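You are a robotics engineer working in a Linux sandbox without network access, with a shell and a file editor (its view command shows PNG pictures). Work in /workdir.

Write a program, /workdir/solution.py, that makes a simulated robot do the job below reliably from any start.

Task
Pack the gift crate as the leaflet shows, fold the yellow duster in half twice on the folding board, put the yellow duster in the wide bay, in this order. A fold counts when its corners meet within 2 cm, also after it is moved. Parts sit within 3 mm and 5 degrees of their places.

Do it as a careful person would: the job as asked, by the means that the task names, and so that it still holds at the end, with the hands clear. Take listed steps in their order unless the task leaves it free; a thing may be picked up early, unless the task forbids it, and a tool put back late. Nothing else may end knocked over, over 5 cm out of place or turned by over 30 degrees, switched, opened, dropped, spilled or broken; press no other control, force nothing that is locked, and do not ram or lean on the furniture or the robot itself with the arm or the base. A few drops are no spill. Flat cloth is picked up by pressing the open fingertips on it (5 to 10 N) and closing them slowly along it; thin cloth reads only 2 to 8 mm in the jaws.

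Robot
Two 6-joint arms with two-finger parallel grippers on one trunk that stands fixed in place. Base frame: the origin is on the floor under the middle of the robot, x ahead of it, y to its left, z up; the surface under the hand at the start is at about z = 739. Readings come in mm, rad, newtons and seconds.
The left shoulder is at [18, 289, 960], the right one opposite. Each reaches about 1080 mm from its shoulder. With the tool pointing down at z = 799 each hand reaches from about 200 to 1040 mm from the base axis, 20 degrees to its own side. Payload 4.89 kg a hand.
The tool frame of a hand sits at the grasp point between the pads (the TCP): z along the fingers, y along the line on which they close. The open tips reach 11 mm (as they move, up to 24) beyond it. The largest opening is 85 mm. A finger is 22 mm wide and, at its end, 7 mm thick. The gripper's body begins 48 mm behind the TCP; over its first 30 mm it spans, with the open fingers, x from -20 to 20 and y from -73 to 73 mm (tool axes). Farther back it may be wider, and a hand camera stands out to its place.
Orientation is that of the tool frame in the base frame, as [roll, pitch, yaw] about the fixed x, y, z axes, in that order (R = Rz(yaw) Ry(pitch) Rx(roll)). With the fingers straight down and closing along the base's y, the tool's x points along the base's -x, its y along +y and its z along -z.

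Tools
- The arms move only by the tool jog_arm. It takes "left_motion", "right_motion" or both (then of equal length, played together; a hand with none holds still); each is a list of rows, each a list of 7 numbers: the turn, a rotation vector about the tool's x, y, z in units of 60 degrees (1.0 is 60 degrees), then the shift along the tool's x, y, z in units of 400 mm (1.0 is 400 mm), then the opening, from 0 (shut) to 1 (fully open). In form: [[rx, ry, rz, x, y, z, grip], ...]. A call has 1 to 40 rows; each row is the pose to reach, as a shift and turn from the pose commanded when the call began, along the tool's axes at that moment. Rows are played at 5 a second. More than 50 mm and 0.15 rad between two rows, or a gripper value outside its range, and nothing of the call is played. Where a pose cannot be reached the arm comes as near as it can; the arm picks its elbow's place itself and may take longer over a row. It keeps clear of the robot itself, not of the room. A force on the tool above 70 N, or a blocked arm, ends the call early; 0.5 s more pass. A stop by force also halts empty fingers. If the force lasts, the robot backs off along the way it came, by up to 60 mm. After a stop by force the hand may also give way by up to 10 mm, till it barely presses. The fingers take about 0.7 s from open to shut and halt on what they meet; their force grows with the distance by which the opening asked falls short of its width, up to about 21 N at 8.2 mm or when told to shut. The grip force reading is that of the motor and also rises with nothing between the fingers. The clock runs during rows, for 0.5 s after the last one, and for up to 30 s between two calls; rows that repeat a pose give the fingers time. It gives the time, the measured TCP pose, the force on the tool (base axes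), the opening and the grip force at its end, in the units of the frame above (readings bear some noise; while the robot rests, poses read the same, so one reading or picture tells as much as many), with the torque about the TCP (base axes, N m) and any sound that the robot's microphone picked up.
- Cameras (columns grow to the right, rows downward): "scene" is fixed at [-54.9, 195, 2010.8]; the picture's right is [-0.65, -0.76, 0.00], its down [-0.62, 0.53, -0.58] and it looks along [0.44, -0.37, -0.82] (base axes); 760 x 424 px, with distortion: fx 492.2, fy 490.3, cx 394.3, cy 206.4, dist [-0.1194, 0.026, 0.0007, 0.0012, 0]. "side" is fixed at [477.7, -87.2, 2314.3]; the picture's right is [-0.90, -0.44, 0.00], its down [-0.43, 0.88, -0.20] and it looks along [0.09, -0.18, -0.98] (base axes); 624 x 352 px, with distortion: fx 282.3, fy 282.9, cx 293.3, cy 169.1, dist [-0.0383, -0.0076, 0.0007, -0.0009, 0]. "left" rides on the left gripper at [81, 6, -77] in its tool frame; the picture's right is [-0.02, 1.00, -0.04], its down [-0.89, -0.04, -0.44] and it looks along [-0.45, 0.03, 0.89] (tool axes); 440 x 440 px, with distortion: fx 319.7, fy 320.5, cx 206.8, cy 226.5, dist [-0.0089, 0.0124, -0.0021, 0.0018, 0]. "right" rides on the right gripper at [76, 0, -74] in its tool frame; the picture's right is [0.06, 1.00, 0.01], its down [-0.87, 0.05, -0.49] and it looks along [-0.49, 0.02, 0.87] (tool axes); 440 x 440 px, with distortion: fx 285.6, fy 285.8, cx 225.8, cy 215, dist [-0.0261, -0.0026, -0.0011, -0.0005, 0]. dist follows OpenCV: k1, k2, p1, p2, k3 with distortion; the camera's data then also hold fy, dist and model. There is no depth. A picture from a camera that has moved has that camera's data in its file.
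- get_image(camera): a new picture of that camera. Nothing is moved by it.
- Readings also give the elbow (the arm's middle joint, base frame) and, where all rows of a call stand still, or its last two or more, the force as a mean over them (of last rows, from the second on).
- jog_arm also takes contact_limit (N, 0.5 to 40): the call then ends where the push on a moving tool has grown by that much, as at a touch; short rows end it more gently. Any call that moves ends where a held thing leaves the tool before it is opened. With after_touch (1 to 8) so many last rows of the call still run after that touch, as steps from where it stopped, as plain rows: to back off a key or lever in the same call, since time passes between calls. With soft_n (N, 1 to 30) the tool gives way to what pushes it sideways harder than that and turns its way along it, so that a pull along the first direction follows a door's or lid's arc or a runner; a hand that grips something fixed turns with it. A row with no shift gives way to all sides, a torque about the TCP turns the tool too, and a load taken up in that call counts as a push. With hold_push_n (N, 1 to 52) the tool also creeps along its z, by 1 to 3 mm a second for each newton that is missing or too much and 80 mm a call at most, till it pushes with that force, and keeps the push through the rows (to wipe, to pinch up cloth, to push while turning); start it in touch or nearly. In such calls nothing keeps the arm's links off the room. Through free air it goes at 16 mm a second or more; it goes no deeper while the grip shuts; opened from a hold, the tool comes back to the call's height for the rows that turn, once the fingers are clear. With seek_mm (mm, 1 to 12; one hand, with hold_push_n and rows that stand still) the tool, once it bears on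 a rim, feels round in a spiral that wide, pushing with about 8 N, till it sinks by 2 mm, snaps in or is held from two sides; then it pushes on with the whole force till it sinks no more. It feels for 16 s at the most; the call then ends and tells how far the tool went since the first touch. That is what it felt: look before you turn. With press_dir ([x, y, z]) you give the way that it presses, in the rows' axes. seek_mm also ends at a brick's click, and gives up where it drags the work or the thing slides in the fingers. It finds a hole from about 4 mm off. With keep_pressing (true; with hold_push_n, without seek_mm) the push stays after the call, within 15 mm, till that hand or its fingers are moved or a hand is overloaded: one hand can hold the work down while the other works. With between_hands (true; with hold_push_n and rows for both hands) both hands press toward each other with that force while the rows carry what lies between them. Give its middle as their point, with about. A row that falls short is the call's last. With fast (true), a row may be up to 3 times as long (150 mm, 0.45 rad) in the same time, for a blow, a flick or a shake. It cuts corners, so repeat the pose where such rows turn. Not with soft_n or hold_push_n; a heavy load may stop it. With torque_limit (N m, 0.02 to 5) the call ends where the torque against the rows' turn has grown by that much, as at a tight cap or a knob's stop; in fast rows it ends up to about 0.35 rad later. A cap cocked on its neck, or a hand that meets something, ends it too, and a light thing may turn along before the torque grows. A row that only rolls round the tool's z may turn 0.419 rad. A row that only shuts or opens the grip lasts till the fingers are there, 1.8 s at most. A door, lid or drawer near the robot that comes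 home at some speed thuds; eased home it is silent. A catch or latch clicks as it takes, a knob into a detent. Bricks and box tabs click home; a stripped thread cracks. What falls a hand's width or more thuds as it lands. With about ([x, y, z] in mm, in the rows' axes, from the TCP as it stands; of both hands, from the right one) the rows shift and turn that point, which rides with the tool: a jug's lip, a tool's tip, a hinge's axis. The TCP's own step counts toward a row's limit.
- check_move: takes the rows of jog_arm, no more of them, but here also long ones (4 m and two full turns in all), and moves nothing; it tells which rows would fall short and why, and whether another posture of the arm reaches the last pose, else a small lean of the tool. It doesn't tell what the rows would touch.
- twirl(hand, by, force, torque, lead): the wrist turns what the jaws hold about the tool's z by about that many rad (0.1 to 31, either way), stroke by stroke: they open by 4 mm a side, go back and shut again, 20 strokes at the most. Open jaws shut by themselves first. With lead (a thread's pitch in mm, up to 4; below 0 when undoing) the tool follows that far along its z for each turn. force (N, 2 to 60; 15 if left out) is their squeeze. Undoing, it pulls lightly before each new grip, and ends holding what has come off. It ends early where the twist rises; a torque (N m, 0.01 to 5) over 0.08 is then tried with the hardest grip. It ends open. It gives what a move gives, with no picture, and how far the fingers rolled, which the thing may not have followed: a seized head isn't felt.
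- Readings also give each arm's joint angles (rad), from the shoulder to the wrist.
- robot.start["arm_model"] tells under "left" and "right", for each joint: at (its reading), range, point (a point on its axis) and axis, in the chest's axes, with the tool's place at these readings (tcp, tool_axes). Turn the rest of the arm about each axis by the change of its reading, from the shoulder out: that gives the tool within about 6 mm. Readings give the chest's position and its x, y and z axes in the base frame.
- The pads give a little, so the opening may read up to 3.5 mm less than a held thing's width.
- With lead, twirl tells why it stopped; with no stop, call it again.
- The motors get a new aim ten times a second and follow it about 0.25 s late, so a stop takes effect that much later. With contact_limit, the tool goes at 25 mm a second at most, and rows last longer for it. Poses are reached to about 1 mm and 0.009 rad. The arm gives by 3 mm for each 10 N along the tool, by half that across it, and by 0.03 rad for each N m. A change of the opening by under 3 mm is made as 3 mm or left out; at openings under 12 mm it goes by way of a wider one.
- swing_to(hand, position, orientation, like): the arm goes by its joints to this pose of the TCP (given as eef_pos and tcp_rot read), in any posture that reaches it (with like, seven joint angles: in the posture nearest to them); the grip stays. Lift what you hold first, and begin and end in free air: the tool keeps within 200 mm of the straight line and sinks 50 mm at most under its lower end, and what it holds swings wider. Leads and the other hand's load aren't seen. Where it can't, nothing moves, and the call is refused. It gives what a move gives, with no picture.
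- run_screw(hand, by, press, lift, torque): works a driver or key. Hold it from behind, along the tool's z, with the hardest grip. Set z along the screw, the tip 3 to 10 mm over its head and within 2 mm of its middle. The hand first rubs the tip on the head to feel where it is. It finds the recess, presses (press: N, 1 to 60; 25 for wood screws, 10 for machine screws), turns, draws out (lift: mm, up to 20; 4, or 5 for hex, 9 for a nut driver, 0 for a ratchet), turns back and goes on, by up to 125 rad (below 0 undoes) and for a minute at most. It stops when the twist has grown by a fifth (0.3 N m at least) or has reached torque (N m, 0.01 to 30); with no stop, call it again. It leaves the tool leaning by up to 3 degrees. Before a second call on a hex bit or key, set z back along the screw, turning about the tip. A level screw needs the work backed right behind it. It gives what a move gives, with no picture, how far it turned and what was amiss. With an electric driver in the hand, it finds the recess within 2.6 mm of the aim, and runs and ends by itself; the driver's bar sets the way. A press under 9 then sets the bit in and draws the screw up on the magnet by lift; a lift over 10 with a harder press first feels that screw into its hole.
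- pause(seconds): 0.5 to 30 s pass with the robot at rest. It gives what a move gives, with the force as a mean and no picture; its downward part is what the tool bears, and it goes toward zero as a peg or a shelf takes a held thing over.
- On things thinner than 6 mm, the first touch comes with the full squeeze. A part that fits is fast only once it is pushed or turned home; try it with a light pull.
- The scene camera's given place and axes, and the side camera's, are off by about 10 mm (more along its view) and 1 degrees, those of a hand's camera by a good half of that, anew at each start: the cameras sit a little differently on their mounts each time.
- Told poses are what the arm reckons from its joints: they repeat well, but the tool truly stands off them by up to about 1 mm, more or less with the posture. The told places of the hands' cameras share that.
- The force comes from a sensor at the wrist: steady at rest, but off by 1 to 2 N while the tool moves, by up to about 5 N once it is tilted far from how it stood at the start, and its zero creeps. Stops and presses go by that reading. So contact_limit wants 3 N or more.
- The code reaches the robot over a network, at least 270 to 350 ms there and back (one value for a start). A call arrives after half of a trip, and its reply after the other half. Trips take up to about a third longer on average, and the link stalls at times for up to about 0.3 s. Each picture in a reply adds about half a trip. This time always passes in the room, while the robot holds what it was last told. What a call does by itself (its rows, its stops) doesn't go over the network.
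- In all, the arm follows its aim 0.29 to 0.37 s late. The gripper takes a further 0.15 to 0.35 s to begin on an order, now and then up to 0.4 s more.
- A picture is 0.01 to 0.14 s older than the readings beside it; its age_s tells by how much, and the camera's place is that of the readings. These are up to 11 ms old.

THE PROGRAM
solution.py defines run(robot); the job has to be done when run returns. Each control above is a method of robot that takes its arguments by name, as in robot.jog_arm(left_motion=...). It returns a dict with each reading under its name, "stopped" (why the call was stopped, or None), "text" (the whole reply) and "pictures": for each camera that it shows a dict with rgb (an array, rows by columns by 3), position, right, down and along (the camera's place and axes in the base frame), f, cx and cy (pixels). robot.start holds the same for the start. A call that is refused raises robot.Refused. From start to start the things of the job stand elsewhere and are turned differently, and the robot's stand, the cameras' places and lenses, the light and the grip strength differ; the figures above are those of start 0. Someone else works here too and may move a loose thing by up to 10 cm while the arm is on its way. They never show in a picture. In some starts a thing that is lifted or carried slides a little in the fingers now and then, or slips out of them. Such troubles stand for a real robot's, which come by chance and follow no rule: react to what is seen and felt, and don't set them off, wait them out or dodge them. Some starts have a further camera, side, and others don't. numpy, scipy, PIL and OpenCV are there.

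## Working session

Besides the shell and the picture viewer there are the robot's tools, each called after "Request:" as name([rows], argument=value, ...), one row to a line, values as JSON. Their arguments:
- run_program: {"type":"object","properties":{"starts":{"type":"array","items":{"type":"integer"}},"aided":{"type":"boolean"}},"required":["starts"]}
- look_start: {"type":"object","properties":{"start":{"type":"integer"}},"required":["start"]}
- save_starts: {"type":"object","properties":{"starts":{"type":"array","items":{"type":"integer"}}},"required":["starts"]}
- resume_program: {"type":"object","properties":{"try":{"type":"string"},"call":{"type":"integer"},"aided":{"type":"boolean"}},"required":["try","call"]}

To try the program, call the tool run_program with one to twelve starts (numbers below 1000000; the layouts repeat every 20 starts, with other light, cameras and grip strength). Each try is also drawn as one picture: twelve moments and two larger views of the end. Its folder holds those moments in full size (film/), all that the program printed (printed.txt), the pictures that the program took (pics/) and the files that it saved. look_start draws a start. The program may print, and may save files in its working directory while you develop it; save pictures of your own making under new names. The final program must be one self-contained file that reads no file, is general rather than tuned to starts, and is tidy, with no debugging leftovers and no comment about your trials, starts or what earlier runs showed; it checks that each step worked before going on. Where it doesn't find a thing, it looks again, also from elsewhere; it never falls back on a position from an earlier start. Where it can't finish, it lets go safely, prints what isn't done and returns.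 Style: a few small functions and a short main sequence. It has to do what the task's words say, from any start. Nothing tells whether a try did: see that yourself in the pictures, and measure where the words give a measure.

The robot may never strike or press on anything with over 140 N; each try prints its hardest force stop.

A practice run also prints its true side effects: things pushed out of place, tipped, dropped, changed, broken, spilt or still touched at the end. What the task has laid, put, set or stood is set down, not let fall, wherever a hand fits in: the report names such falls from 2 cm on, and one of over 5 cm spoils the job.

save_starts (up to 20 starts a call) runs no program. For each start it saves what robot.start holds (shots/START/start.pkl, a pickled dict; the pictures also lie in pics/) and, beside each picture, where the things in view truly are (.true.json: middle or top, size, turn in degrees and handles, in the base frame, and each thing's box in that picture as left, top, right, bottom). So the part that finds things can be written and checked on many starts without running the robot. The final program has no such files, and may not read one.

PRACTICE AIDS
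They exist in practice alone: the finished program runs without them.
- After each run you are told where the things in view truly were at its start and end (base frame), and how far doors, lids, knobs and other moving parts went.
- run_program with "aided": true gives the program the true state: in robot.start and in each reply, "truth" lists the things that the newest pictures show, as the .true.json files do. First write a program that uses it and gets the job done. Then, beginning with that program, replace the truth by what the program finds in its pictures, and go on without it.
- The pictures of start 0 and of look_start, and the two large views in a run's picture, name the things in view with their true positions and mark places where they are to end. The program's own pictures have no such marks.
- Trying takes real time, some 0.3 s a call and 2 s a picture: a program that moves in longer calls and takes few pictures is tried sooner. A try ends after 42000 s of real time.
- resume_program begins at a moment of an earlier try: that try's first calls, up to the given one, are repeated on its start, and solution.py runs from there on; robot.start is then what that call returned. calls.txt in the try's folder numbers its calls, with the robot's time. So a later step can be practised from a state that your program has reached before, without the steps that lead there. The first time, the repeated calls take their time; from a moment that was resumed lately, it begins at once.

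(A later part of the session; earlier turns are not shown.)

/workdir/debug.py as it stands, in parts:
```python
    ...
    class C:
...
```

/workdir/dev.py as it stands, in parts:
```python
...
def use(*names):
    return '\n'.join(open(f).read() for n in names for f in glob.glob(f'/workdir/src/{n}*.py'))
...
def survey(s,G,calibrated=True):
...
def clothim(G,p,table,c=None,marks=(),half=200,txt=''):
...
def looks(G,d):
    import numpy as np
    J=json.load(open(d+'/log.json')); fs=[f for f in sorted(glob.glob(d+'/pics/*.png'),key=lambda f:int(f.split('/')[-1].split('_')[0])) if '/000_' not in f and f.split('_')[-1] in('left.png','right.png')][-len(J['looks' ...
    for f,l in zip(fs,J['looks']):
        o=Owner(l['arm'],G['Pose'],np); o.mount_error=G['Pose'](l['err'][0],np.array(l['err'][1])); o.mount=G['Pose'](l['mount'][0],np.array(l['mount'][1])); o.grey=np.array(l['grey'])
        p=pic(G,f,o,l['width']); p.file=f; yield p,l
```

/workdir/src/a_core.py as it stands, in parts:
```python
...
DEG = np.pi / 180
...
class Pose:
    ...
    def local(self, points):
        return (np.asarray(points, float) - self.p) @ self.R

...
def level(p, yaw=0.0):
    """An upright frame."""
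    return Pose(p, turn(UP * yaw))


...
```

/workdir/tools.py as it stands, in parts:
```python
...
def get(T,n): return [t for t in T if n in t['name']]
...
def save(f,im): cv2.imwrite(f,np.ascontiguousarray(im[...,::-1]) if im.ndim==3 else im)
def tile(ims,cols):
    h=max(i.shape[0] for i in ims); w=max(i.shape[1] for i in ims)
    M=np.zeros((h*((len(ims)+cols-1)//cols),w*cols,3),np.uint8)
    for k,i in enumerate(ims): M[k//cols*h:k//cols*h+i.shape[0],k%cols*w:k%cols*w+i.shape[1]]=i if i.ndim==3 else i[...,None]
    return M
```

Request:
run_program(starts=[0,1,2,7,10,13], aided=true)

```text
start 0: the program crashed; ended at 382 s after 154 calls; force stops 0; side effects: none; picture: runs/019_start0/film.png
truly, at the start (base frame, mm): long pale divider middle [762.0, -275.0, 763.0], turned -96.0 degrees; short dark divider middle [695.0, -268.0, 763.0], turned -96.0 degrees; long pale divider middle [797.0, -271.0, 763.0], turned -97.0 degrees; short dark divider middle [727.0, -279.0, 763.0], turned -98.0 degrees; name board middle [661.0, -264.0, 763.0], turned -96.0 degrees; feed bottle middle [501.0, -171.0, 782.0], turned 104.0 degrees; twine spool middle [476.0, -328.0, 770.0], turned -69.0 degrees; oil bottle middle [625.0, -371.0, 782.0], turned 167.0 degrees; seedling pot middle [588.0, -196.0, 770.0], turned 156.0 degrees; wax jar middle [718.0, -384.0, 769.0], turned -3.0 degrees; seedling pot middle [526.0, -274.0, 770.0], turned 149.0 degrees; yellow duster middle [656.0, 206.0, 759.0], its own corners [[726.0, 296.0, 768.0], [745.0, 225.0, 744.0], [578.0, 151.0, 744.0], [647.0, 267.0, 749.0]], 32% lying open; folding board top [682.0, 247.0, 744.0], turned -96.0 degrees; wide bay top [579.0, -21.0, 744.0], turned -107.0 degrees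; gift crate middle [634.0, -38.0, 762.0], turned -107.0 degrees
truly, at the end (base frame, mm): long pale divider middle [762.0, -275.0, 763.0], turned -96.0 degrees; short dark divider middle [695.0, -268.0, 763.0], turned -96.0 degrees; long pale divider middle [797.0, -271.0, 763.0], turned -97.0 degrees; short dark divider middle [727.0, -279.0, 763.0], turned -98.0 degrees; name board middle [661.0, -264.0, 763.0], turned -96.0 degrees; feed bottle middle [501.0, -171.0, 782.0], turned 104.0 degrees; twine spool middle [476.0, -328.0, 770.0], turned -69.0 degrees; oil bottle middle [625.0, -371.0, 782.0], turned 167.0 degrees; seedling pot middle [588.0, -196.0, 770.0], turned 156.0 degrees; wax jar middle [718.0, -384.0, 769.0], turned -3.0 degrees; seedling pot middle [526.0, -274.0, 770.0], turned 149.0 degrees; yellow duster middle [572.0, 240.0, 751.0], its own corners [[697.0, 218.0, 744.0], [564.0, 95.0, 744.0], [612.0, 260.0, 744.0], [562.0, 402.0, 755.0]], 57% lying open; folding board top [682.0, 247.0, 744.0], turned -96.0 degrees; wide bay top [579.0, -21.0, 744.0], turned -107.0 degrees; gift crate middle [634.0, -38.0, 762.0], turned -107.0 degrees
Traceback (most recent call last):
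  File "solution.py", line 899, in run
    cloth=spread(b); k=s+rnd; roll=(0,25)[k//2%2]
  File "solution.py", line 807, in spread
    raise Failed("the duster does not come to lie flat")
<run_path>.Failed: the duster does not come to lie flat

start 1: the program crashed; ended at 122 s after 50 calls; force stops 0; side effects: none; picture: runs/019_start1/film.png
truly, at the start (base frame, mm): long pale divider middle [660.0, -335.0, 758.0], turned 84.0 degrees; short dark divider middle [696.0, -339.0, 758.0], turned -96.0 degrees; long pale divider middle [802.0, -350.0, 758.0], turned -96.0 degrees; short dark divider middle [732.0, -340.0, 758.0], turned -96.0 degrees; name board middle [765.0, -360.0, 758.0], turned 85.0 degrees; feed bottle middle [448.0, -367.0, 778.0], turned 140.0 degrees; twine spool middle [586.0, -232.0, 765.0], turned 16.0 degrees; oil bottle middle [496.0, -266.0, 778.0], turned -174.0 degrees; seedling pot middle [570.0, -386.0, 765.0], turned 165.0 degrees; wax jar middle [691.0, -457.0, 764.0], turned -82.0 degrees; seedling pot middle [563.0, -304.0, 765.0], turned -123.0 degrees; yellow duster middle [664.0, 200.0, 754.0], its own corners [[719.0, 267.0, 738.0], [750.0, 199.0, 753.0], [563.0, 125.0, 738.0], [652.0, 275.0, 750.0]], 32% lying open; folding board top [681.0, 175.0, 737.0], turned -96.0 degrees; wide bay top [586.0, -89.0, 738.0], turned -96.0 degrees; gift crate middle [646.0, -96.0, 757.0], turned -96.0 degrees
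truly, at the end (base frame, mm): long pale divider middle [660.0, -335.0, 758.0], turned 84.0 degrees; short dark divider middle [696.0, -339.0, 758.0], turned -96.0 degrees; long pale divider middle [802.0, -350.0, 758.0], turned -96.0 degrees; short dark divider middle [732.0, -340.0, 758.0], turned -96.0 degrees; name board middle [765.0, -360.0, 758.0], turned 85.0 degrees; feed bottle middle [448.0, -367.0, 778.0], turned 140.0 degrees; twine spool middle [586.0, -232.0, 765.0], turned 16.0 degrees; oil bottle middle [496.0, -266.0, 778.0], turned -174.0 degrees; seedling pot middle [570.0, -386.0, 765.0], turned 165.0 degrees; wax jar middle [691.0, -457.0, 764.0], turned -82.0 degrees; seedling pot middle [563.0, -304.0, 765.0], turned -123.0 degrees; yellow duster middle [612.0, 137.0, 752.0], its own corners [[602.0, 176.0, 745.0], [575.0, 139.0, 754.0], [646.0, 35.0, 741.0], [608.0, 238.0, 746.0]], 34% lying open; folding board top [681.0, 175.0, 737.0], turned -96.0 degrees; wide bay top [586.0, -89.0, 738.0], turned -96.0 degrees; gift crate middle [646.0, -96.0, 757.0], turned -96.0 degrees
Traceback (most recent call last):
  File "solution.py", line 899, in run
    cloth=spread(b); k=s+rnd; roll=(0,25)[k//2%2]
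  File "solution.py", line 803, in spread
    let_go([arm for arm in bench.arms if arm.opening == 0])
    ~~~~~~^^^^^^^^^^^^^^^^^^^^^^^^^^^^^^^^^^^^^^^^^^^^^^^^^
  File "solution.py", line 712, in let_go
    move({arm: [arm.pose] for arm in arms}, opening)
    ~~~~^^^^^^^^^^^^^^^^^^^^^^^^^^^^^^^^^^^^^^^^^^^^
  File "solution.py", line 318, in move
    return play({arm: poses[1:] for arm, poses in paths.items()}, opening, **options)
  File "solution.py", line 863, in play
    s=_play(paths,opening,**o)
  File "solution.py", line 290, in play
    total, done = len(next(iter(paths.values()))), 0
                      ~~~~^^^^^^^^^^^^^^^^^^^^^^
StopIteration

start 2: the program crashed; ended at 113 s after 50 calls; force stops 1, the hardest at 110 N; side effects: none; picture: runs/019_start2/film.png
truly, at the start (base frame, mm): long pale divider middle [713.0, 52.0, 764.0], turned -77.0 degrees; short dark divider middle [648.0, 41.0, 764.0], turned -76.0 degrees; long pale divider middle [746.0, 60.0, 764.0], turned -77.0 degrees; short dark divider middle [683.0, 36.0, 764.0], turned -77.0 degrees; name board middle [614.0, 38.0, 764.0], turned -74.0 degrees; feed bottle middle [501.0, 56.0, 783.0], turned -84.0 degrees; twine spool middle [497.0, -128.0, 771.0], turned -44.0 degrees; oil bottle middle [430.0, 38.0, 783.0], turned 61.0 degrees; seedling pot middle [576.0, -70.0, 771.0], turned -84.0 degrees; wax jar middle [527.0, -1.0, 770.0], turned 102.0 degrees; seedling pot middle [448.0, -63.0, 771.0], turned -60.0 degrees; yellow duster middle [439.0, 507.0, 761.0], its own corners [[501.0, 590.0, 759.0], [524.0, 527.0, 752.0], [342.0, 417.0, 746.0], [409.0, 580.0, 754.0]], 34% lying open; folding board top [462.0, 516.0, 745.0], turned -77.0 degrees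; wide bay top [468.0, 241.0, 746.0], turned -83.0 degrees; gift crate middle [524.0, 248.0, 763.0], turned -83.0 degrees; wooden pot middle [888.0, -220.0, 1208.0], turned -74.0 degrees
truly, at the end (base frame, mm): long pale divider middle [713.0, 52.0, 764.0], turned -77.0 degrees; short dark divider middle [648.0, 41.0, 764.0], turned -76.0 degrees; long pale divider middle [746.0, 60.0, 764.0], turned -77.0 degrees; short dark divider middle [683.0, 36.0, 764.0], turned -77.0 degrees; name board middle [614.0, 38.0, 764.0], turned -74.0 degrees; feed bottle middle [501.0, 56.0, 783.0], turned -84.0 degrees; twine spool middle [497.0, -128.0, 771.0], turned -44.0 degrees; oil bottle middle [430.0, 38.0, 783.0], turned 61.0 degrees; seedling pot middle [576.0, -70.0, 771.0], turned -84.0 degrees; wax jar middle [527.0, -1.0, 770.0], turned 102.0 degrees; seedling pot middle [448.0, -63.0, 771.0], turned -60.0 degrees; yellow duster middle [400.0, 496.0, 755.0], its own corners [[516.0, 576.0, 758.0], [465.0, 527.0, 746.0], [329.0, 364.0, 751.0], [306.0, 585.0, 746.0]], 50% lying open; folding board top [462.0, 516.0, 745.0], turned -77.0 degrees; wide bay top [468.0, 241.0, 746.0], turned -83.0 degrees; gift crate middle [524.0, 248.0, 763.0], turned -83.0 degrees
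Traceback (most recent call last):
  File "solution.py", line 899, in run
    cloth=spread(b); k=s+rnd; roll=(0,25)[k//2%2]
  File "solution.py", line 795, in spread
    hands, edge = hang_out(bench, cloth, effort)
                  ~~~~~~~~^^^^^^^^^^^^^^^^^^^^^^
  File "solution.py", line 771, in hang_out
    if half < 58 or not take(bench, {bench.left: left, bench.right: right}, yaw, 12 + 7 * effort, bite):
                        ~~~~^^^^^^^^^^^^^^^^^^^^^^^^^^^^^^^^^^^^^^^^^^^^^^^^^^^^^^^^^^^^^^^^^^^^^^^^^^^
  File "solution.py", line 735, in take
    raise Failed(f"the {arm.name} hand does not get to the duster")
<run_path>.Failed: the right hand does not get to the duster

start 7: the program crashed; ended at 464 s after 179 calls; force stops 0; side effects: none; picture: runs/019_start7/film.png
truly, at the start (base frame, mm): long pale divider middle [770.0, -377.0, 766.0], turned 78.0 degrees; short dark divider middle [665.0, -366.0, 766.0], turned -102.0 degrees; long pale divider middle [699.0, -373.0, 766.0], turned 78.0 degrees; short dark divider middle [733.0, -380.0, 766.0], turned -102.0 degrees; name board middle [630.0, -359.0, 766.0], turned -102.0 degrees; feed bottle middle [655.0, -491.0, 786.0], turned 158.0 degrees; twine spool middle [542.0, -248.0, 774.0], turned -96.0 degrees; oil bottle middle [476.0, -232.0, 786.0], turned -6.0 degrees; seedling pot middle [534.0, -441.0, 774.0], turned -53.0 degrees; wax jar middle [463.0, -428.0, 773.0], turned -40.0 degrees; seedling pot middle [523.0, -338.0, 774.0], turned 73.0 degrees; yellow duster middle [725.0, 117.0, 763.0], its own corners [[823.0, 183.0, 763.0], [829.0, 118.0, 747.0], [613.0, 49.0, 747.0], [670.0, 205.0, 747.0]], 37% lying open; folding board top [702.0, 147.0, 746.0],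 turned -102.0 degrees; wide bay top [575.0, -99.0, 747.0], turned -103.0 degrees; gift crate middle [633.0, -112.0, 765.0], turned -103.0 degrees; wooden pot middle [774.0, -700.0, 1211.0], turned -100.0 degrees
truly, at the end (base frame, mm): long pale divider middle [770.0, -377.0, 766.0], turned 78.0 degrees; short dark divider middle [665.0, -366.0, 766.0], turned -102.0 degrees; long pale divider middle [699.0, -373.0, 766.0], turned 78.0 degrees; short dark divider middle [733.0, -380.0, 766.0], turned -102.0 degrees; name board middle [630.0, -359.0, 766.0], turned -102.0 degrees; feed bottle middle [655.0, -491.0, 786.0], turned 158.0 degrees; twine spool middle [542.0, -248.0, 774.0], turned -96.0 degrees; oil bottle middle [476.0, -232.0, 786.0], turned -6.0 degrees; seedling pot middle [534.0, -441.0, 774.0], turned -53.0 degrees; wax jar middle [463.0, -428.0, 773.0], turned -40.0 degrees; seedling pot middle [523.0, -338.0, 774.0], turned 73.0 degrees; yellow duster middle [594.0, 172.0, 758.0], its own corners [[655.0, 153.0, 751.0], [548.0, 56.0, 747.0], [629.0, 112.0, 752.0], [575.0, 296.0, 747.0]], 40% lying open; folding board top [702.0, 147.0, 746.0], turned -102.0 degrees; wide bay top [575.0, -99.0, 747.0], turned -103.0 degrees; gift crate middle [633.0, -112.0, 765.0], turned -103.0 degrees
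Traceback (most recent call last):
  File "solution.py", line 899, in run
    cloth=spread(b); k=s+rnd; roll=(0,25)[k//2%2]
  File "solution.py", line 807, in spread
    raise Failed("the duster does not come to lie flat")
<run_path>.Failed: the duster does not come to lie flat

start 10: the program crashed; ended at 491 s after 180 calls; force stops 0; side effects: none; picture: runs/019_start10/film.png
truly, at the start (base frame, mm): long pale divider middle [532.0, -216.0, 764.0], turned 81.0 degrees; short dark divider middle [568.0, -222.0, 764.0], turned -99.0 degrees; long pale divider middle [677.0, -239.0, 764.0], turned -99.0 degrees; short dark divider middle [604.0, -227.0, 764.0], turned -99.0 degrees; name board middle [643.0, -220.0, 764.0], turned 79.0 degrees; feed bottle middle [402.0, -130.0, 785.0], turned -2.0 degrees; twine spool middle [503.0, -115.0, 772.0], turned 140.0 degrees; oil bottle middle [508.0, -338.0, 785.0], turned -96.0 degrees; seedling pot middle [574.0, -341.0, 771.0], turned 100.0 degrees; wax jar middle [459.0, -165.0, 771.0], turned 77.0 degrees; seedling pot middle [367.0, -243.0, 771.0], turned 83.0 degrees; yellow duster middle [582.0, 302.0, 760.0], its own corners [[636.0, 367.0, 743.0], [676.0, 305.0, 747.0], [487.0, 250.0, 743.0], [546.0, 374.0, 743.0]], 30% lying open; wide bay top [458.0, 22.0, 743.0], turned -97.0 degrees; wooden pot middle [695.0, -550.0, 1207.0], turned -97.0 degrees; gift crate middle [520.0, 14.0, 763.0], turned -97.0 degrees; leaflet middle [822.0, -36.0, 862.0], turned -98.0 degrees
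truly, at the end (base frame, mm): long pale divider middle [532.0, -216.0, 764.0], turned 81.0 degrees; short dark divider middle [568.0, -222.0, 764.0], turned -99.0 degrees; long pale divider middle [677.0, -239.0, 764.0], turned -99.0 degrees; short dark divider middle [604.0, -227.0, 764.0], turned -99.0 degrees; name board middle [643.0, -220.0, 764.0], turned 79.0 degrees; feed bottle middle [402.0, -130.0, 785.0], turned -2.0 degrees; twine spool middle [503.0, -115.0, 772.0], turned 140.0 degrees; oil bottle middle [508.0, -338.0, 785.0], turned -96.0 degrees; seedling pot middle [574.0, -341.0, 771.0], turned 100.0 degrees; wax jar middle [459.0, -165.0, 771.0], turned 77.0 degrees; seedling pot middle [367.0, -243.0, 771.0], turned 83.0 degrees; yellow duster middle [599.0, 289.0, 760.0], its own corners [[583.0, 192.0, 756.0], [585.0, 166.0, 743.0], [596.0, 382.0, 743.0], [590.0, 383.0, 755.0]], 26% lying open; wide bay top [458.0, 22.0, 743.0], turned -97.0 degrees; wooden pot middle [695.0, -550.0, 1207.0], turned -97.0 degrees; gift crate middle [520.0, 14.0, 763.0], turned -97.0 degrees; wooden pot middle [673.0, -684.0, 1205.0], turned -14.0 degrees
Traceback (most recent call last):
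  File "solution.py", line 899, in run
    cloth=spread(b); k=s+rnd; roll=(0,25)[k//2%2]
  File "solution.py", line 807, in spread
    raise Failed("the duster does not come to lie flat")
<run_path>.Failed: the duster does not come to lie flat

start 13: the program crashed; ended at 114 s after 50 calls; force stops 0; side effects: none; picture: runs/019_start13/film.png
truly, at the start (base frame, mm): long pale divider middle [829.0, 63.0, 772.0], turned -77.0 degrees; short dark divider middle [761.0, 48.0, 772.0], turned -77.0 degrees; long pale divider middle [727.0, 40.0, 772.0], turned 103.0 degrees; short dark divider middle [795.0, 56.0, 772.0], turned -77.0 degrees; name board middle [863.0, 71.0, 772.0], turned 103.0 degrees; feed bottle middle [584.0, -3.0, 792.0], turned 75.0 degrees; twine spool middle [658.0, -40.0, 780.0], turned 153.0 degrees; oil bottle middle [597.0, -100.0, 792.0], turned 27.0 degrees; seedling pot middle [533.0, -33.0, 779.0], turned -76.0 degrees; wax jar middle [559.0, 80.0, 779.0], turned -110.0 degrees; seedling pot middle [660.0, 96.0, 779.0], turned 20.0 degrees; yellow duster middle [571.0, 527.0, 769.0], its own corners [[622.0, 634.0, 770.0], [665.0, 566.0, 757.0], [501.0, 420.0, 753.0], [473.0, 575.0, 753.0]], 37% lying open; wide bay top [562.0, 227.0, 753.0], turned -79.0 degrees; gift crate middle [621.0, 238.0, 771.0], turned -79.0 degrees
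truly, at the end (base frame, mm): long pale divider middle [829.0, 63.0, 772.0], turned -77.0 degrees; short dark divider middle [761.0, 48.0, 772.0], turned -77.0 degrees; long pale divider middle [727.0, 40.0, 772.0], turned 103.0 degrees; short dark divider middle [795.0, 56.0, 772.0], turned -77.0 degrees; name board middle [863.0, 71.0, 772.0], turned 103.0 degrees; feed bottle middle [584.0, -3.0, 792.0], turned 75.0 degrees; twine spool middle [658.0, -40.0, 780.0], turned 153.0 degrees; oil bottle middle [597.0, -100.0, 792.0], turned 27.0 degrees; seedling pot middle [533.0, -33.0, 779.0], turned -76.0 degrees; wax jar middle [559.0, 80.0, 779.0], turned -110.0 degrees; seedling pot middle [660.0, 96.0, 779.0], turned 20.0 degrees; yellow duster middle [544.0, 477.0, 761.0], its own corners [[411.0, 524.0, 753.0], [548.0, 393.0, 754.0], [608.0, 431.0, 757.0], [527.0, 530.0, 753.0]], 42% lying open; folding board top [583.0, 531.0, 752.0], turned -77.0 degrees; wide bay top [562.0, 227.0, 753.0], turned -79.0 degrees; gift crate middle [621.0, 238.0, 771.0], turned -79.0 degrees
Traceback (most recent call last):
  File "solution.py", line 899, in run
    cloth=spread(b); k=s+rnd; roll=(0,25)[k//2%2]
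  File "solution.py", line 803, in spread
    let_go([arm for arm in bench.arms if arm.opening == 0])
    ~~~~~~^^^^^^^^^^^^^^^^^^^^^^^^^^^^^^^^^^^^^^^^^^^^^^^^^
  File "solution.py", line 712, in let_go
    move({arm: [arm.pose] for arm in arms}, opening)
    ~~~~^^^^^^^^^^^^^^^^^^^^^^^^^^^^^^^^^^^^^^^^^^^^
  File "solution.py", line 318, in move
    return play({arm: poses[1:] for arm, poses in paths.items()}, opening, **options)
  File "solution.py", line 863, in play
    s=_play(paths,opening,**o)
  File "solution.py", line 290, in play
    total, done = len(next(iter(paths.values()))), 0
                      ~~~~^^^^^^^^^^^^^^^^^^^^^^
StopIteration
```

```bash
cd /workdir && for d in runs/019*; do echo == $d; cut -c1-200 $d/notes.txt; done; cat t_cloth.py; python3 t_cloth.py .36 11 runs/019*
```

```text
== runs/019_start0
20 take 10 [(51, -6, 3.6)]
49 !! left stopped in row 2 (right hand): the held thing left the tool; the commanded pose is now the measured one [-0.3   1.4  -5.36] pinch take
49 !! right stopped in row 2 (right hand): the held thing left the tool; the commanded pose is now the measured one [ 0.   -1.3  -6.46] pinch take
49 take 12 [(48, 112, 5.1), (-105, 23, 0.0)]
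58 flat? 34348 [ 86. 211. 232. 253.] [10. 24.  6. 27.] 0.47
83 !! left None [-1.4   0.8  -9.07] pinch take
83 !! right None [ -0.1   -0.3  -10.17] pinch take
83 take 19 [(50, 117, 3.2), (-90, 31, 2.1)]
89 stretch 153 grips 164 ends 226 44.0 [[-61, 78, 282], [-46, 122, 229], [-43, -50, 122], [-83, -86, 280]]
103 flat? 23972 [ 76. 190. 179. 259.] [21. 29. 14. 41.] 0.33
114 take 10 [(15, 91, 1.5)]
133 take 10 [(-36, -45, 2.5)]
160 take 12 [(-153, 84, 12.3), (-165, -71, 2.1)]
167 stretch 228 grips 155 ends 206 38.0 [[-127, -46, 212], [-63, 119, 308], [-29, 21, 172], [-41, -149, 262]]
182 flat? 43590 [260. 255. 132. 228.] [44. 12.  7. 35.] 0.69
206 take 12 [(-150, 96, 3.2), (-165, -93, 2.1)]
211 stretch 188 grips 190 ends 241 38.0 [[-118, -29, 260], [-52, 96, 297], [-32, 56, 132], [-64, -101, 195]]
228 flat? 45229 [248. 266. 203. 167.] [29. 25. 37.  8.] 0.66
253 take 12 [(-143, 93, 2.9), (-160, -80, 2.1)]
258 stretch 172 grips 174 ends 218 38.0 [[-106, -40, 284], [-68, 87, 300], [-48, 84, 129], [-59, -104, 161]]
273 flat? 30258 [140. 253. 107. 259.] [48.  4. 13. 14.] 0.44
294 take 12 [(-39, 86, 6.8), (-19, -111, 6.5)]
295 !! left stopped in row 5 (left hand): the held thing left the tool; the commanded pose is now the measured one [  11.52   -5.68 -178.56] carry hang_out
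295 !! right stopped in row 5 (left hand): the held thing left the tool; the commanded pose is now the measured one [  18.82   -9.06 -179.86] carry hang_out
307 stretch 250 grips 198 ends 245 38.0 [[62, -81, 121], [-43, -110, 9], [-72, -50, 94], [-73, -126, 299]]
322 flat? 28147 [278.  58. 233. 192.] [44. 15.  1. 24.] 0.42
335 take 10 [(-144, -135, 0.8)]
361 take 12 [(-112, 102, 2.1), (-62, -101, 2.1)]
366 stretch 218 grips 209 ends 257 38.0 [[-6, -36, 177], [-26, -143, 260], [-93, -14, 176], [-55, 131, 290]]
382 flat? 39327 [ 66. 365. 300. 226.] [22.  6. 95. 15.] 0.57
== runs/019_start1
22 take 10 [(-43, 71, 2.1)]
54 take 12 [(98, 112, 2.8), (-68, 41, 2.1)]
60 stretch 165 grips 181 ends 230 38.0 [[-12, 113, 179], [-30, -61, 107], [-69, -93, 291], [-66, 84, 300]]
74 flat? 24543 [207. 195.  51. 254.] [12. 33. 18. 32.] 0.36
86 take 10 [(-100, -9, 2.1)]
112 take 10 [(-110, 108, 2.1)]
== runs/019_start10
24 take 10 [(-51, 50, 1.9)]
51 take 10 [(134, -20, 3.2)]
74 take 10 [(-91, -51, 1.9)]
102 take 10 [(-37, -63, 2.6)]
134 take 12 [(-150, 63, 1.9), (-128, -104, 2.6)]
140 stretch 170 grips 168 ends 199 38.0 [[-28, -153, 171], [-66, -85, 288], [-85, 84, 300], [-40, 46, 100]]
154 flat? 31280 [193. 227.  67. 290.] [13. 23. 48. 21.] 0.44
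171 take 10 [(-79, 31, 1.9)]
196 take 10 [(-115, -43, 1.9)]
226 !! right None [-0.1  -2.8  -6.86] pinch take
226 take 12 [(-149, 36, 1.9), (-112, -102, 3.5)]
232 stretch 143 grips 143 ends 166 38.0 [[-63, -70, 319], [-30, -107, 186], [-4, 109, 124], [-77, 87, 283]]
249 flat? 46980 [260. 249. 138. 258.] [14. 47. 28.  8.] 0.66
271 take 12 [(-153, 70, 1.6), (-124, -83, 6.1)]
277 stretch 151 grips 156 ends 181 38.0 [[-81, -76, 321], [16, -128, 181], [2, 94, 114], [-66, 107, 292]]
292 flat? 23087 [145. 267.  50. 216.] [12. 21. 15. 37.] 0.33
313 take 12 [(-39, 95, 6.4), (11, -97, 2.9)]
318 stretch 188 grips 198 ends 248 38.0 [[-88, -81, 313], [-77, -110, 294], [-51, 94, 292], [5, 83, 252]]
329 !! right None [ 0.2 -1.3 -8.8] let_go spread
335 flat? 24996 [158. 245.  63. 217.] [19. 33. 34.  4.] 0.37
354 take 10 [(-154, -74, 6.1)]
384 take 12 [(-159, 62, 6.7), (-150, -127, 6.7)]
389 stretch 173 grips 189 ends 238 38.0 [[-7, -111, 132], [-75, -77, 291], [-48, 91, 284], [-25, 95, 110]]
404 flat? 25390 [143. 252.  66. 237.] [ 3. 27.  7. 13.] 0.36
425 take 12 [(-64, 76, 1.6), (-39, -98, 2.6)]
430 stretch 173 grips 176 ends 226 38.0 [[-50, -103, 278], [9, -142, 194], [26, 63, 155], [-61, 119, 283]]
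447 flat? 45608 [293. 279. 111. 256.] [42. 61. 36.  6.] 0.65
470 take 12 [(-142, 79, 6.1), (-124, -85, 5.8)]
475 stretch 151 grips 165 ends 200 38.0 [[-48, -98, 283], [11, -137, 205], [25, 63, 148], [-77, 81, 289]]
490 flat? 18076 [ 89. 185.  85. 267.] [27. 15. 16. 32.] 0.26
== runs/019_start13
22 take 10 [(63, 28, 2.0)]
42 take 10 [(-17, 2, 2.0)]
74 take 12 [(-133, 101, 7.9), (-163, -58, 5.9)]
78 stretch 135 grips 162 ends 216 38.0 [[-33, 118, 104], [12, -71, 76], [-52, -61, 248], [-55, 73, 285]]
93 flat? 28609 [141. 178. 158. 188.] [ 4.  7.  6. 29.] 0.41
106 take 10 [(-113, -26, 2.0)]
== runs/019_start2
19 take 10 [(-42, 45, 2.8)]
41 take 10 [(122, 31, 3.6)]
62 take 10 [(30, 30, 2.0)]
93 !! left stopped in row 4 (left hand): the force on the tool passed its limit at 110 N (the readings are from after the stop); the commanded pose is now the measured one [1.87 1.48 1.88] pinch take
96 take 10 [(-197, -3, 1.7)]
103 !! left None [-2.1 -1.1 -6.8] let_go pull_corner
113 !! right the arm fell short [   3.5  -124.96   95.64] move take
113 >> right hand out of reach, approached as far as the arm can: row 12 (row 12: the arm would meet the other arm; short by 54.0 mm and 0.017 rad)
113 >> right joints allow a turn about the tool's z of: [0.0, -4.014]
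== runs/019_start7
22 !! left stopped in row 2 (left hand): the held thing left the tool; the commanded pose is now the measured one [-0.2  0.8 -4.7] pinch take
22 take 10 [(102, 33, 1.7)]
48 take 10 [(115, 43, 1.7)]
70 take 10 [(-28, -25, 2.0)]
93 take 10 [(-187, -43, 2.0)]
122 take 12 [(-150, 19, 8.8), (-114, -100, 2.0)]
128 stretch 103 grips 124 ends 171 38.0 [[38, 61, 116], [34, -85, 120], [-54, -47, 260], [-51, 57, 282]]
143 flat? 21287 [ 96. 133. 162. 157.] [52. 67. 27.  5.] 0.3
156 take 10 [(-34, 64, 2.0)]
176 take 10 [(-92, -39, 2.0)]
206 take 12 [(-162, 33, 1.7), (-121, -108, 2.0)]
212 stretch 159 grips 147 ends 198 38.0 [[-59, 113, 300], [-61, -92, 286], [48, -38, 142], [-81, 92, 184]]
230 flat? 46980 [223. 238. 267. 170.] [30. 24. 17. 20.] 0.64
255 take 12 [(-150, 100, 2.0), (-141, -76, 2.0)]
260 stretch 170 grips 176 ends 235 38.0 [[-64, 92, 281], [-62, -97, 283], [24, -119, 131], [-39, 78, 96]]
276 flat? 38700 [177. 213. 152. 285.] [19. 14. 25. 25.] 0.53
288 take 10 [(-72, -79, 2.0)]
312 take 12 [(-125, 24, 1.7), (-109, -97, 2.4)]
317 stretch 119 grips 122 ends 161 38.0 [[15, 96, 109], [-4, -120, 112], [-44, -89, 265], [-58, 68, 282]]
333 flat? 59232 [266. 230. 231. 257.] [22. 26.  4. 13.] 0.79
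352 take 12 [(-140, 61, 2.0), (-129, -110, 2.4)]
358 stretch 189 grips 171 ends 219 38.0 [[35, 95, 135], [-1, -120, 137], [-47, -96, 307], [-61, 101, 285]]
374 flat? 60888 [261. 238. 238. 265.] [19. 25. 11. 14.] 0.82
398 take 12 [(-151, 98, 2.0), (-139, -84, 2.0)]
403 stretch 175 grips 182 ends 239 38.0 [[30, 83, 103], [-10, -134, 126], [-51, -100, 288], [-52, 92, 283]]
418 flat? 33036 [ 99. 330. 210. 210.] [19. 75. 56.  4.] 0.45
441 take 12 [(18, 85, 2.0), (-63, -107, 2.0)]
447 stretch 250 grips 208 ends 262 38.0 [[-85, 5, 164], [-58, -127, 281], [-4, -51, 251], [-64, 133, 285]]
463 flat? 30025 [ 29. 304. 195. 258.] [ 6. 43. 46. 18.] 0.4
from dev import *
exec(use('a_','b_','c_','g_'))
rows=[]; sc=float(sys.argv[1]); last=int(sys.argv[2])
for d in sys.argv[3:]:
    s=d.split('start')[1]; ims=[]
    for p,l in looks(globals(),d):
        if not any('duster' in n for n in l['by']): continue
        table=level(l['table'][:3],l['table'][3]); T=get(l['truth'] or [],'duster'); C=table.local(T[0]['own_corners']) if T else np.zeros((0,3)); op=T[0]['lies_open'] if T else ''
        if l['width']<50: ims.append(p.rgb[::-1,::-1][20:420,20:420])
        elif 'see_duster' not in l['by']: o=np.array([-60,-285,0]); ims.append(cv2.resize(clothim(globals(),p,table@Pose(o),None,C-o,140,txt=f'bay {op}'),(400,400)))
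        else:
            try: c=Cloth(p,table,[Box(table,[-300,-500,0],[300,-175,50])])
            except Failed: c=None
            ims.append(clothim(globals(),p,table,c,C,txt=f'{s} t{l["t"]:.0f} {op} {c.area//100 if c else 0}'))
    rows+=ims[-last:]
save('v/a.png',cv2.resize(tile(rows,min(len(rows),int(1600/400/sc))),None,fx=sc,fy=sc,interpolation=cv2.INTER_AREA))
```

View /workdir/v/a.png

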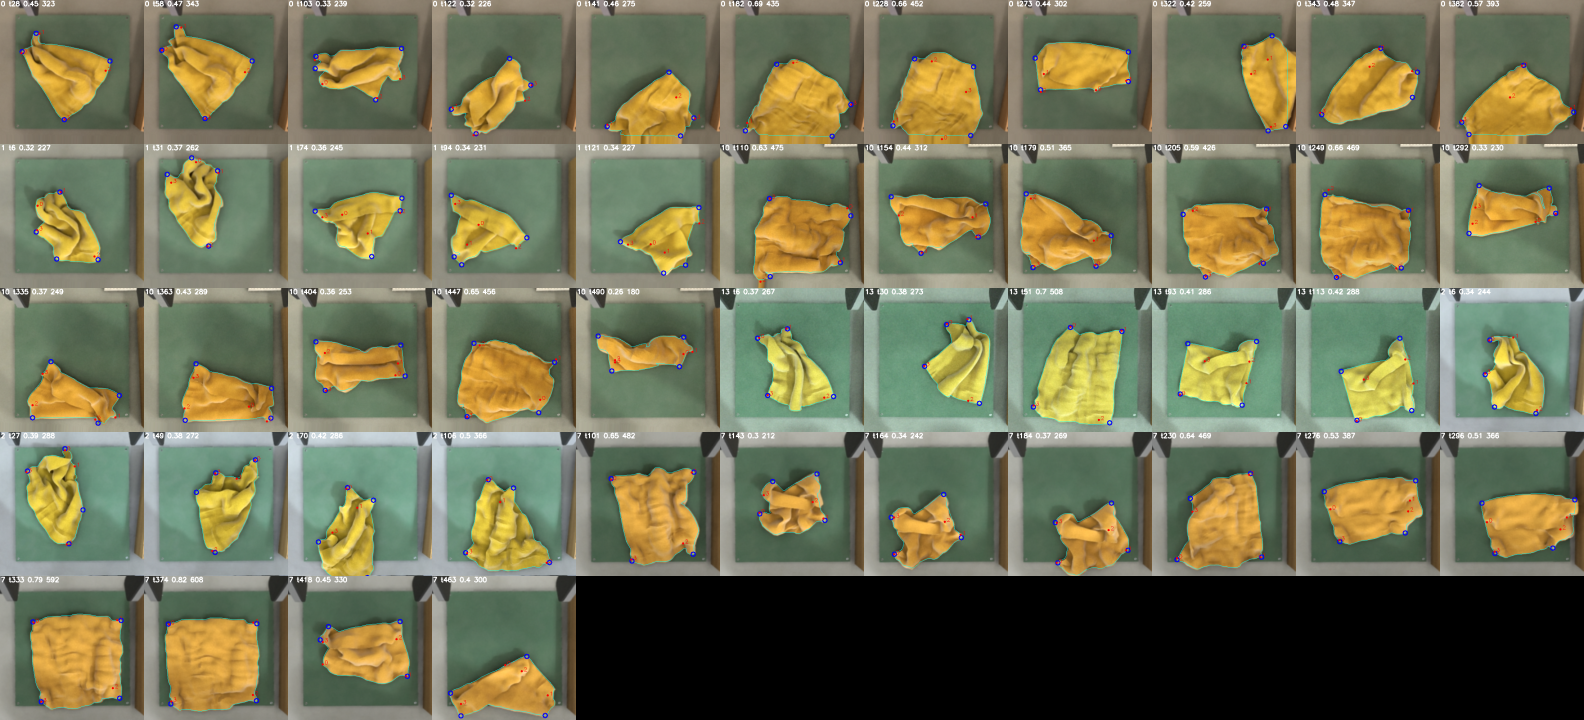

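```bash
cd /workdir && cat dev.py t_snap.py last.sh && cat > t_pick.py <<'E'
from dev import *
exec(use('a_','b_','c_','g_'))
# t_pick.py SCALE dir:t,t,t dir:t ...
sc=float(sys.argv[1]); ims=[]
for a in sys.argv[2:]:
    d,ts=a.split(':'); ts=[int(t) for t in ts.split(',')]
    for p,l in looks(globals(),'runs/'+d):
        if round(l['t']) in ts:
            table=level(l['table'][:3],l['table'][3]); T=get(l['truth'] or [],'duster'); C=table.local(T[0]['own_corners'])
            ims.append(clothim(globals(),p,table,None,C,txt=f'{d} t{l["t"]:.0f} {T[0]["lies_open"]}')); print(d,round(l['t']),C.round().astype(int).tolist())
save('v/a.png',cv2.resize(tile(ims,min(len(ims),int(1600/400/sc))),None,fx=sc,fy=sc,interpolation=cv2.INTER_AREA))
E
python3 t_pick.py 1 019_start7:101,333,374 019_start13:51; grep -n get_image runs/019_start7/calls.txt | head -30
```

```text
import glob,json,pickle,sys,time
from tools import loadd,save,tile,get,grid
def use(*names):
    return '\n'.join(open(f).read() for n in names for f in glob.glob(f'/workdir/src/{n}*.py'))
class Owner:
    def __init__(s,name,Pose,np): s.name=name; s.mount_error=Pose(np.zeros(3))
def surveys():
    return {int(d.split('start')[1].split('/')[0]):d.rsplit('/',1)[0] for d in sorted(glob.glob('/workdir/runs/*/survey.json'))}
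def survey(s,G,calibrated=True):
    import numpy as np,os
    d=surveys()[s]; J=json.load(open(d+'/survey.json'))
    class Rb: start=pickle.load(open(f'/workdir/shots/{s}/start.pkl','rb'))
    arms={n:G['Arm'](Rb,n) for n in('left','right')}
    fs=[f for f in sorted(glob.glob(d+'/pics/*.png')) if '/000_' not in f]; pics=[]
    for f,tag in zip(fs,J['log']):
        n=f.split('_')[-1][:-4]; p=pic(G,f,arms[n]); p.tag=tag; p.arm=n; p.file=f; pics.append(p)
    c=f'/workdir/cal/{s}.pkl'
    if calibrated and os.path.exists(c):
        for n,(p,R) in pickle.load(open(c,'rb')).items(): arms[n].mount_error=G['Pose'](p,R)
    T=J['truth']; b=get(T,'folding')[0]
    return arms,pics,T,G['level'](np.add(b['top'],[0,0,-5]),np.radians(b['yaw']+90))
def pic(G,f,arm,width=85):
    d=loadd(f); arm.width=width; arm.pose=G['Picture'](d).told@arm.mount.inverse()
    return G['Picture'](d,arm)
def draw(p,segs,sc=2,col=(0,255,255),im=None):
    import cv2,numpy as np
    if im is None:
        im=cv2.resize(p.rgb,None,fx=sc,fy=sc,interpolation=cv2.INTER_CUBIC)
        cv2.drawContours(im,cv2.findContours(cv2.resize(p.clear,None,fx=sc,fy=sc).astype('u1'),1,1)[0],-1,(255,0,255),1)
    if len(segs):
        for a,b in ((p.pixels(np.array(segs))+.5)*sc-.5): cv2.line(im,tuple((a*16).astype(int)),tuple((b*16).astype(int)),col,1,cv2.LINE_AA,4)
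    return im
def clothim(G,p,table,c=None,marks=(),half=200,txt=''):
    import cv2,numpy as np
    t,ok=p.sample(table(G['sheet'](np.arange(half,-half,-1),np.arange(half,-half,-1),8))); im=np.exp(t)-12; im=np.uint8(np.clip(im*235/np.percentile(im[...,0],98),0,255))
    f=lambda q:(int(half-q[1]),int(half-q[0]))
    if c is not None:
        cv2.polylines(im,[np.array([f(q) for q in c.outline])],True,(0,255,255))
        for q in c.corners: cv2.circle(im,f(q),6,(0,0,255),2)
    for k,q in enumerate(marks): cv2.circle(im,f(q),3,(255,0,0),-1); cv2.putText(im,str(k),(f(q)[0]+5,f(q)[1]),0,.5,(255,0,0))
    cv2.putText(im,txt,(2,16),0,.6,(255,255,255),2)
    return im
def looks(G,d):
    import numpy as np
    J=json.load(open(d+'/log.json')); fs=[f for f in sorted(glob.glob(d+'/pics/*.png'),key=lambda f:int(f.split('/')[-1].split('_')[0])) if '/000_' not in f and f.split('_')[-1] in('left.png','right.png')][-len(J['looks']):]
    for f,l in zip(fs,J['looks']):
        o=Owner(l['arm'],G['Pose'],np); o.mount_error=G['Pose'](l['err'][0],np.array(l['err'][1])); o.mount=G['Pose'](l['mount'][0],np.array(l['mount'][1])); o.grey=np.array(l['grey'])
        p=pic(G,f,o,l['width']); p.file=f; yield p,l
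from dev import *
exec(use('a_','b_','c_','g_'))
sc=float(sys.argv[1]); ims=[]
for d in sys.argv[2:]:
    for p,l in looks(globals(),d):
        table=level(l['table'][:3],l['table'][3]); T=get(l['truth'] or [],'duster'); C=np.array(T[0]['own_corners']) if T else np.zeros((0,3))
        if 'see_duster' in l['by']: ims.append(cv2.resize(clothim(globals(),p,table,None,table.local(C),txt=f't{l["t"]:.0f}'),(440,440))); continue
        im=p.rgb[::-1,::-1].copy()
        for k,q in enumerate(439-p.pixels(C)): cv2.putText(im,'.'+str(k),(int(q[0])-3,int(q[1])+1),0,.7,(255,0,0),2)
        cv2.putText(im,f'{l["arm"][0]} t{l["t"]:.0f}',(2,430),0,.7,(255,255,255),2); ims.append(im)
save('v/a.png',cv2.resize(tile(ims,min(len(ims),int(1600/440/sc))),None,fx=sc,fy=sc,interpolation=cv2.INTER_AREA))
d=$(ls -d runs/* | tail -1); echo $d; cut -c1-200 $d/notes.txt; python3 t_snap.py ${1:-.6} $d
019_start7 101 [[67, 102, 20], [87, -122, 16], [-109, -98, 6], [-154, 47, 6]]
019_start7 333 [[70, 107, 22], [78, -126, 24], [-112, -114, 6], [-149, 86, 8]]
019_start7 374 [[65, 130, 22], [70, -104, 25], [-131, -102, 9], [-148, 125, 6]]
019_start13 51 [[92, 27, 6], [81, -115, 6], [-166, -53, 6], [-126, 129, 6]]
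1:1 0.3 s get_image
5:5 6.5 s get_image
15:15 30.8 s get_image
25:25 58.0 s get_image
35:35 79.1 s get_image
46:46 101.7 s get_image
60:60 143.8 s get_image
70:70 164.1 s get_image
80:80 184.3 s get_image
94:94 230.0 s get_image
109:109 276.2 s get_image
119:119 295.9 s get_image
134:134 333.6 s get_image
149:149 374.6 s get_image
164:164 418.6 s get_image
179:179 463.5 s get_image
```

View /workdir/v/a.png

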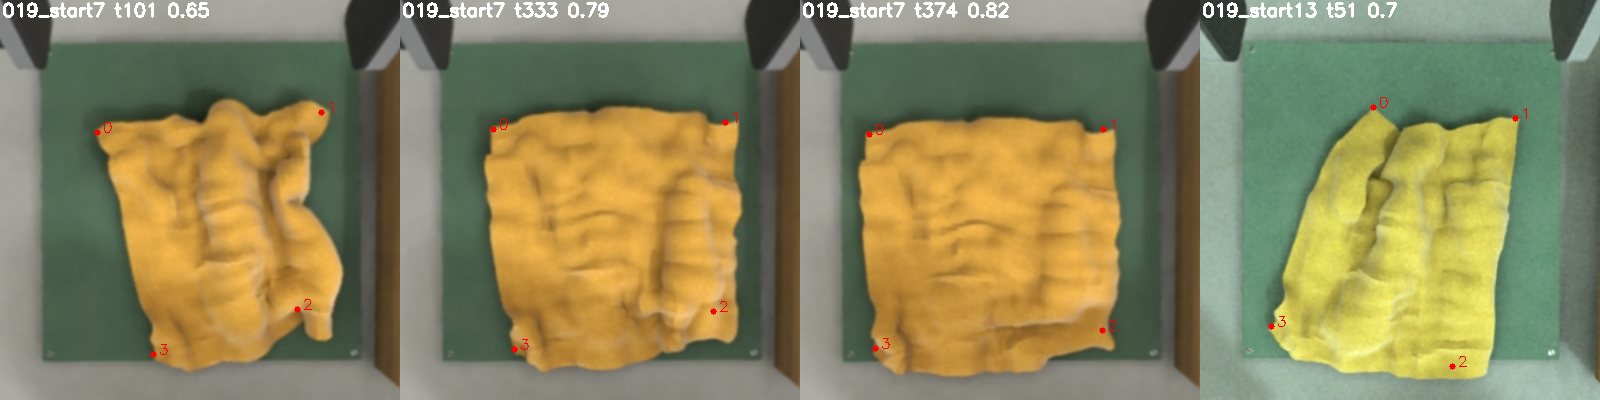

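```bash
cd /workdir && cat > t_heaps.py <<'E'
from dev import *
from tools import truth
exec(use('a_','b_','c_','g_'))
ims=[]
for s in range(15):
    arms,pics,T,table=survey(s,globals()); p=[p for p in pics if p.tag=='board'][-1]
    C=table.local(get(T,'duster')[0]['own_corners']); ims.append(clothim(globals(),p,table,None,C,160,txt=f'{s} '+' '.join(str(int(z)) for z in C[:,2])))
    print(s,[table.local(a.base)[:2].round().tolist() for a in arms.values()],round(table.yaw/DEG),get(T,'duster')[0].get('size'))
save('v/a.png',tile(ims,5))
E
python3 t_heaps.py
```

```text
0 [[-637.0, 107.0], [-549.0, -728.0]] -6 None
1 [[-643.0, 179.0], [-556.0, -657.0]] -6 None
2 [[-413.0, -3.0], [-602.0, -822.0]] 13 None
3 [[-429.0, 59.0], [-517.0, -776.0]] 6 None
4 [[-556.0, 123.0], [-483.0, -714.0]] -5 None
5 [[-500.0, 43.0], [-646.0, -785.0]] 10 None
6 [[-609.0, 155.0], [-492.0, -677.0]] -8 None
7 [[-685.0, 134.0], [-510.0, -688.0]] -12 None
8 [[-460.0, 58.0], [-663.0, -757.0]] 14 None
9 [[-498.0, 71.0], [-701.0, -744.0]] 14 None
10 [[-536.0, 45.0], [-404.0, -785.0]] -9 None
11 [[-589.0, 157.0], [-400.0, -662.0]] -13 None
12 [[-517.0, 36.0], [-634.0, -795.0]] 8 None
13 [[-534.0, 9.0], [-723.0, -809.0]] 13 None
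14 [[-533.0, 50.0], [-621.0, -786.0]] 6 None
```

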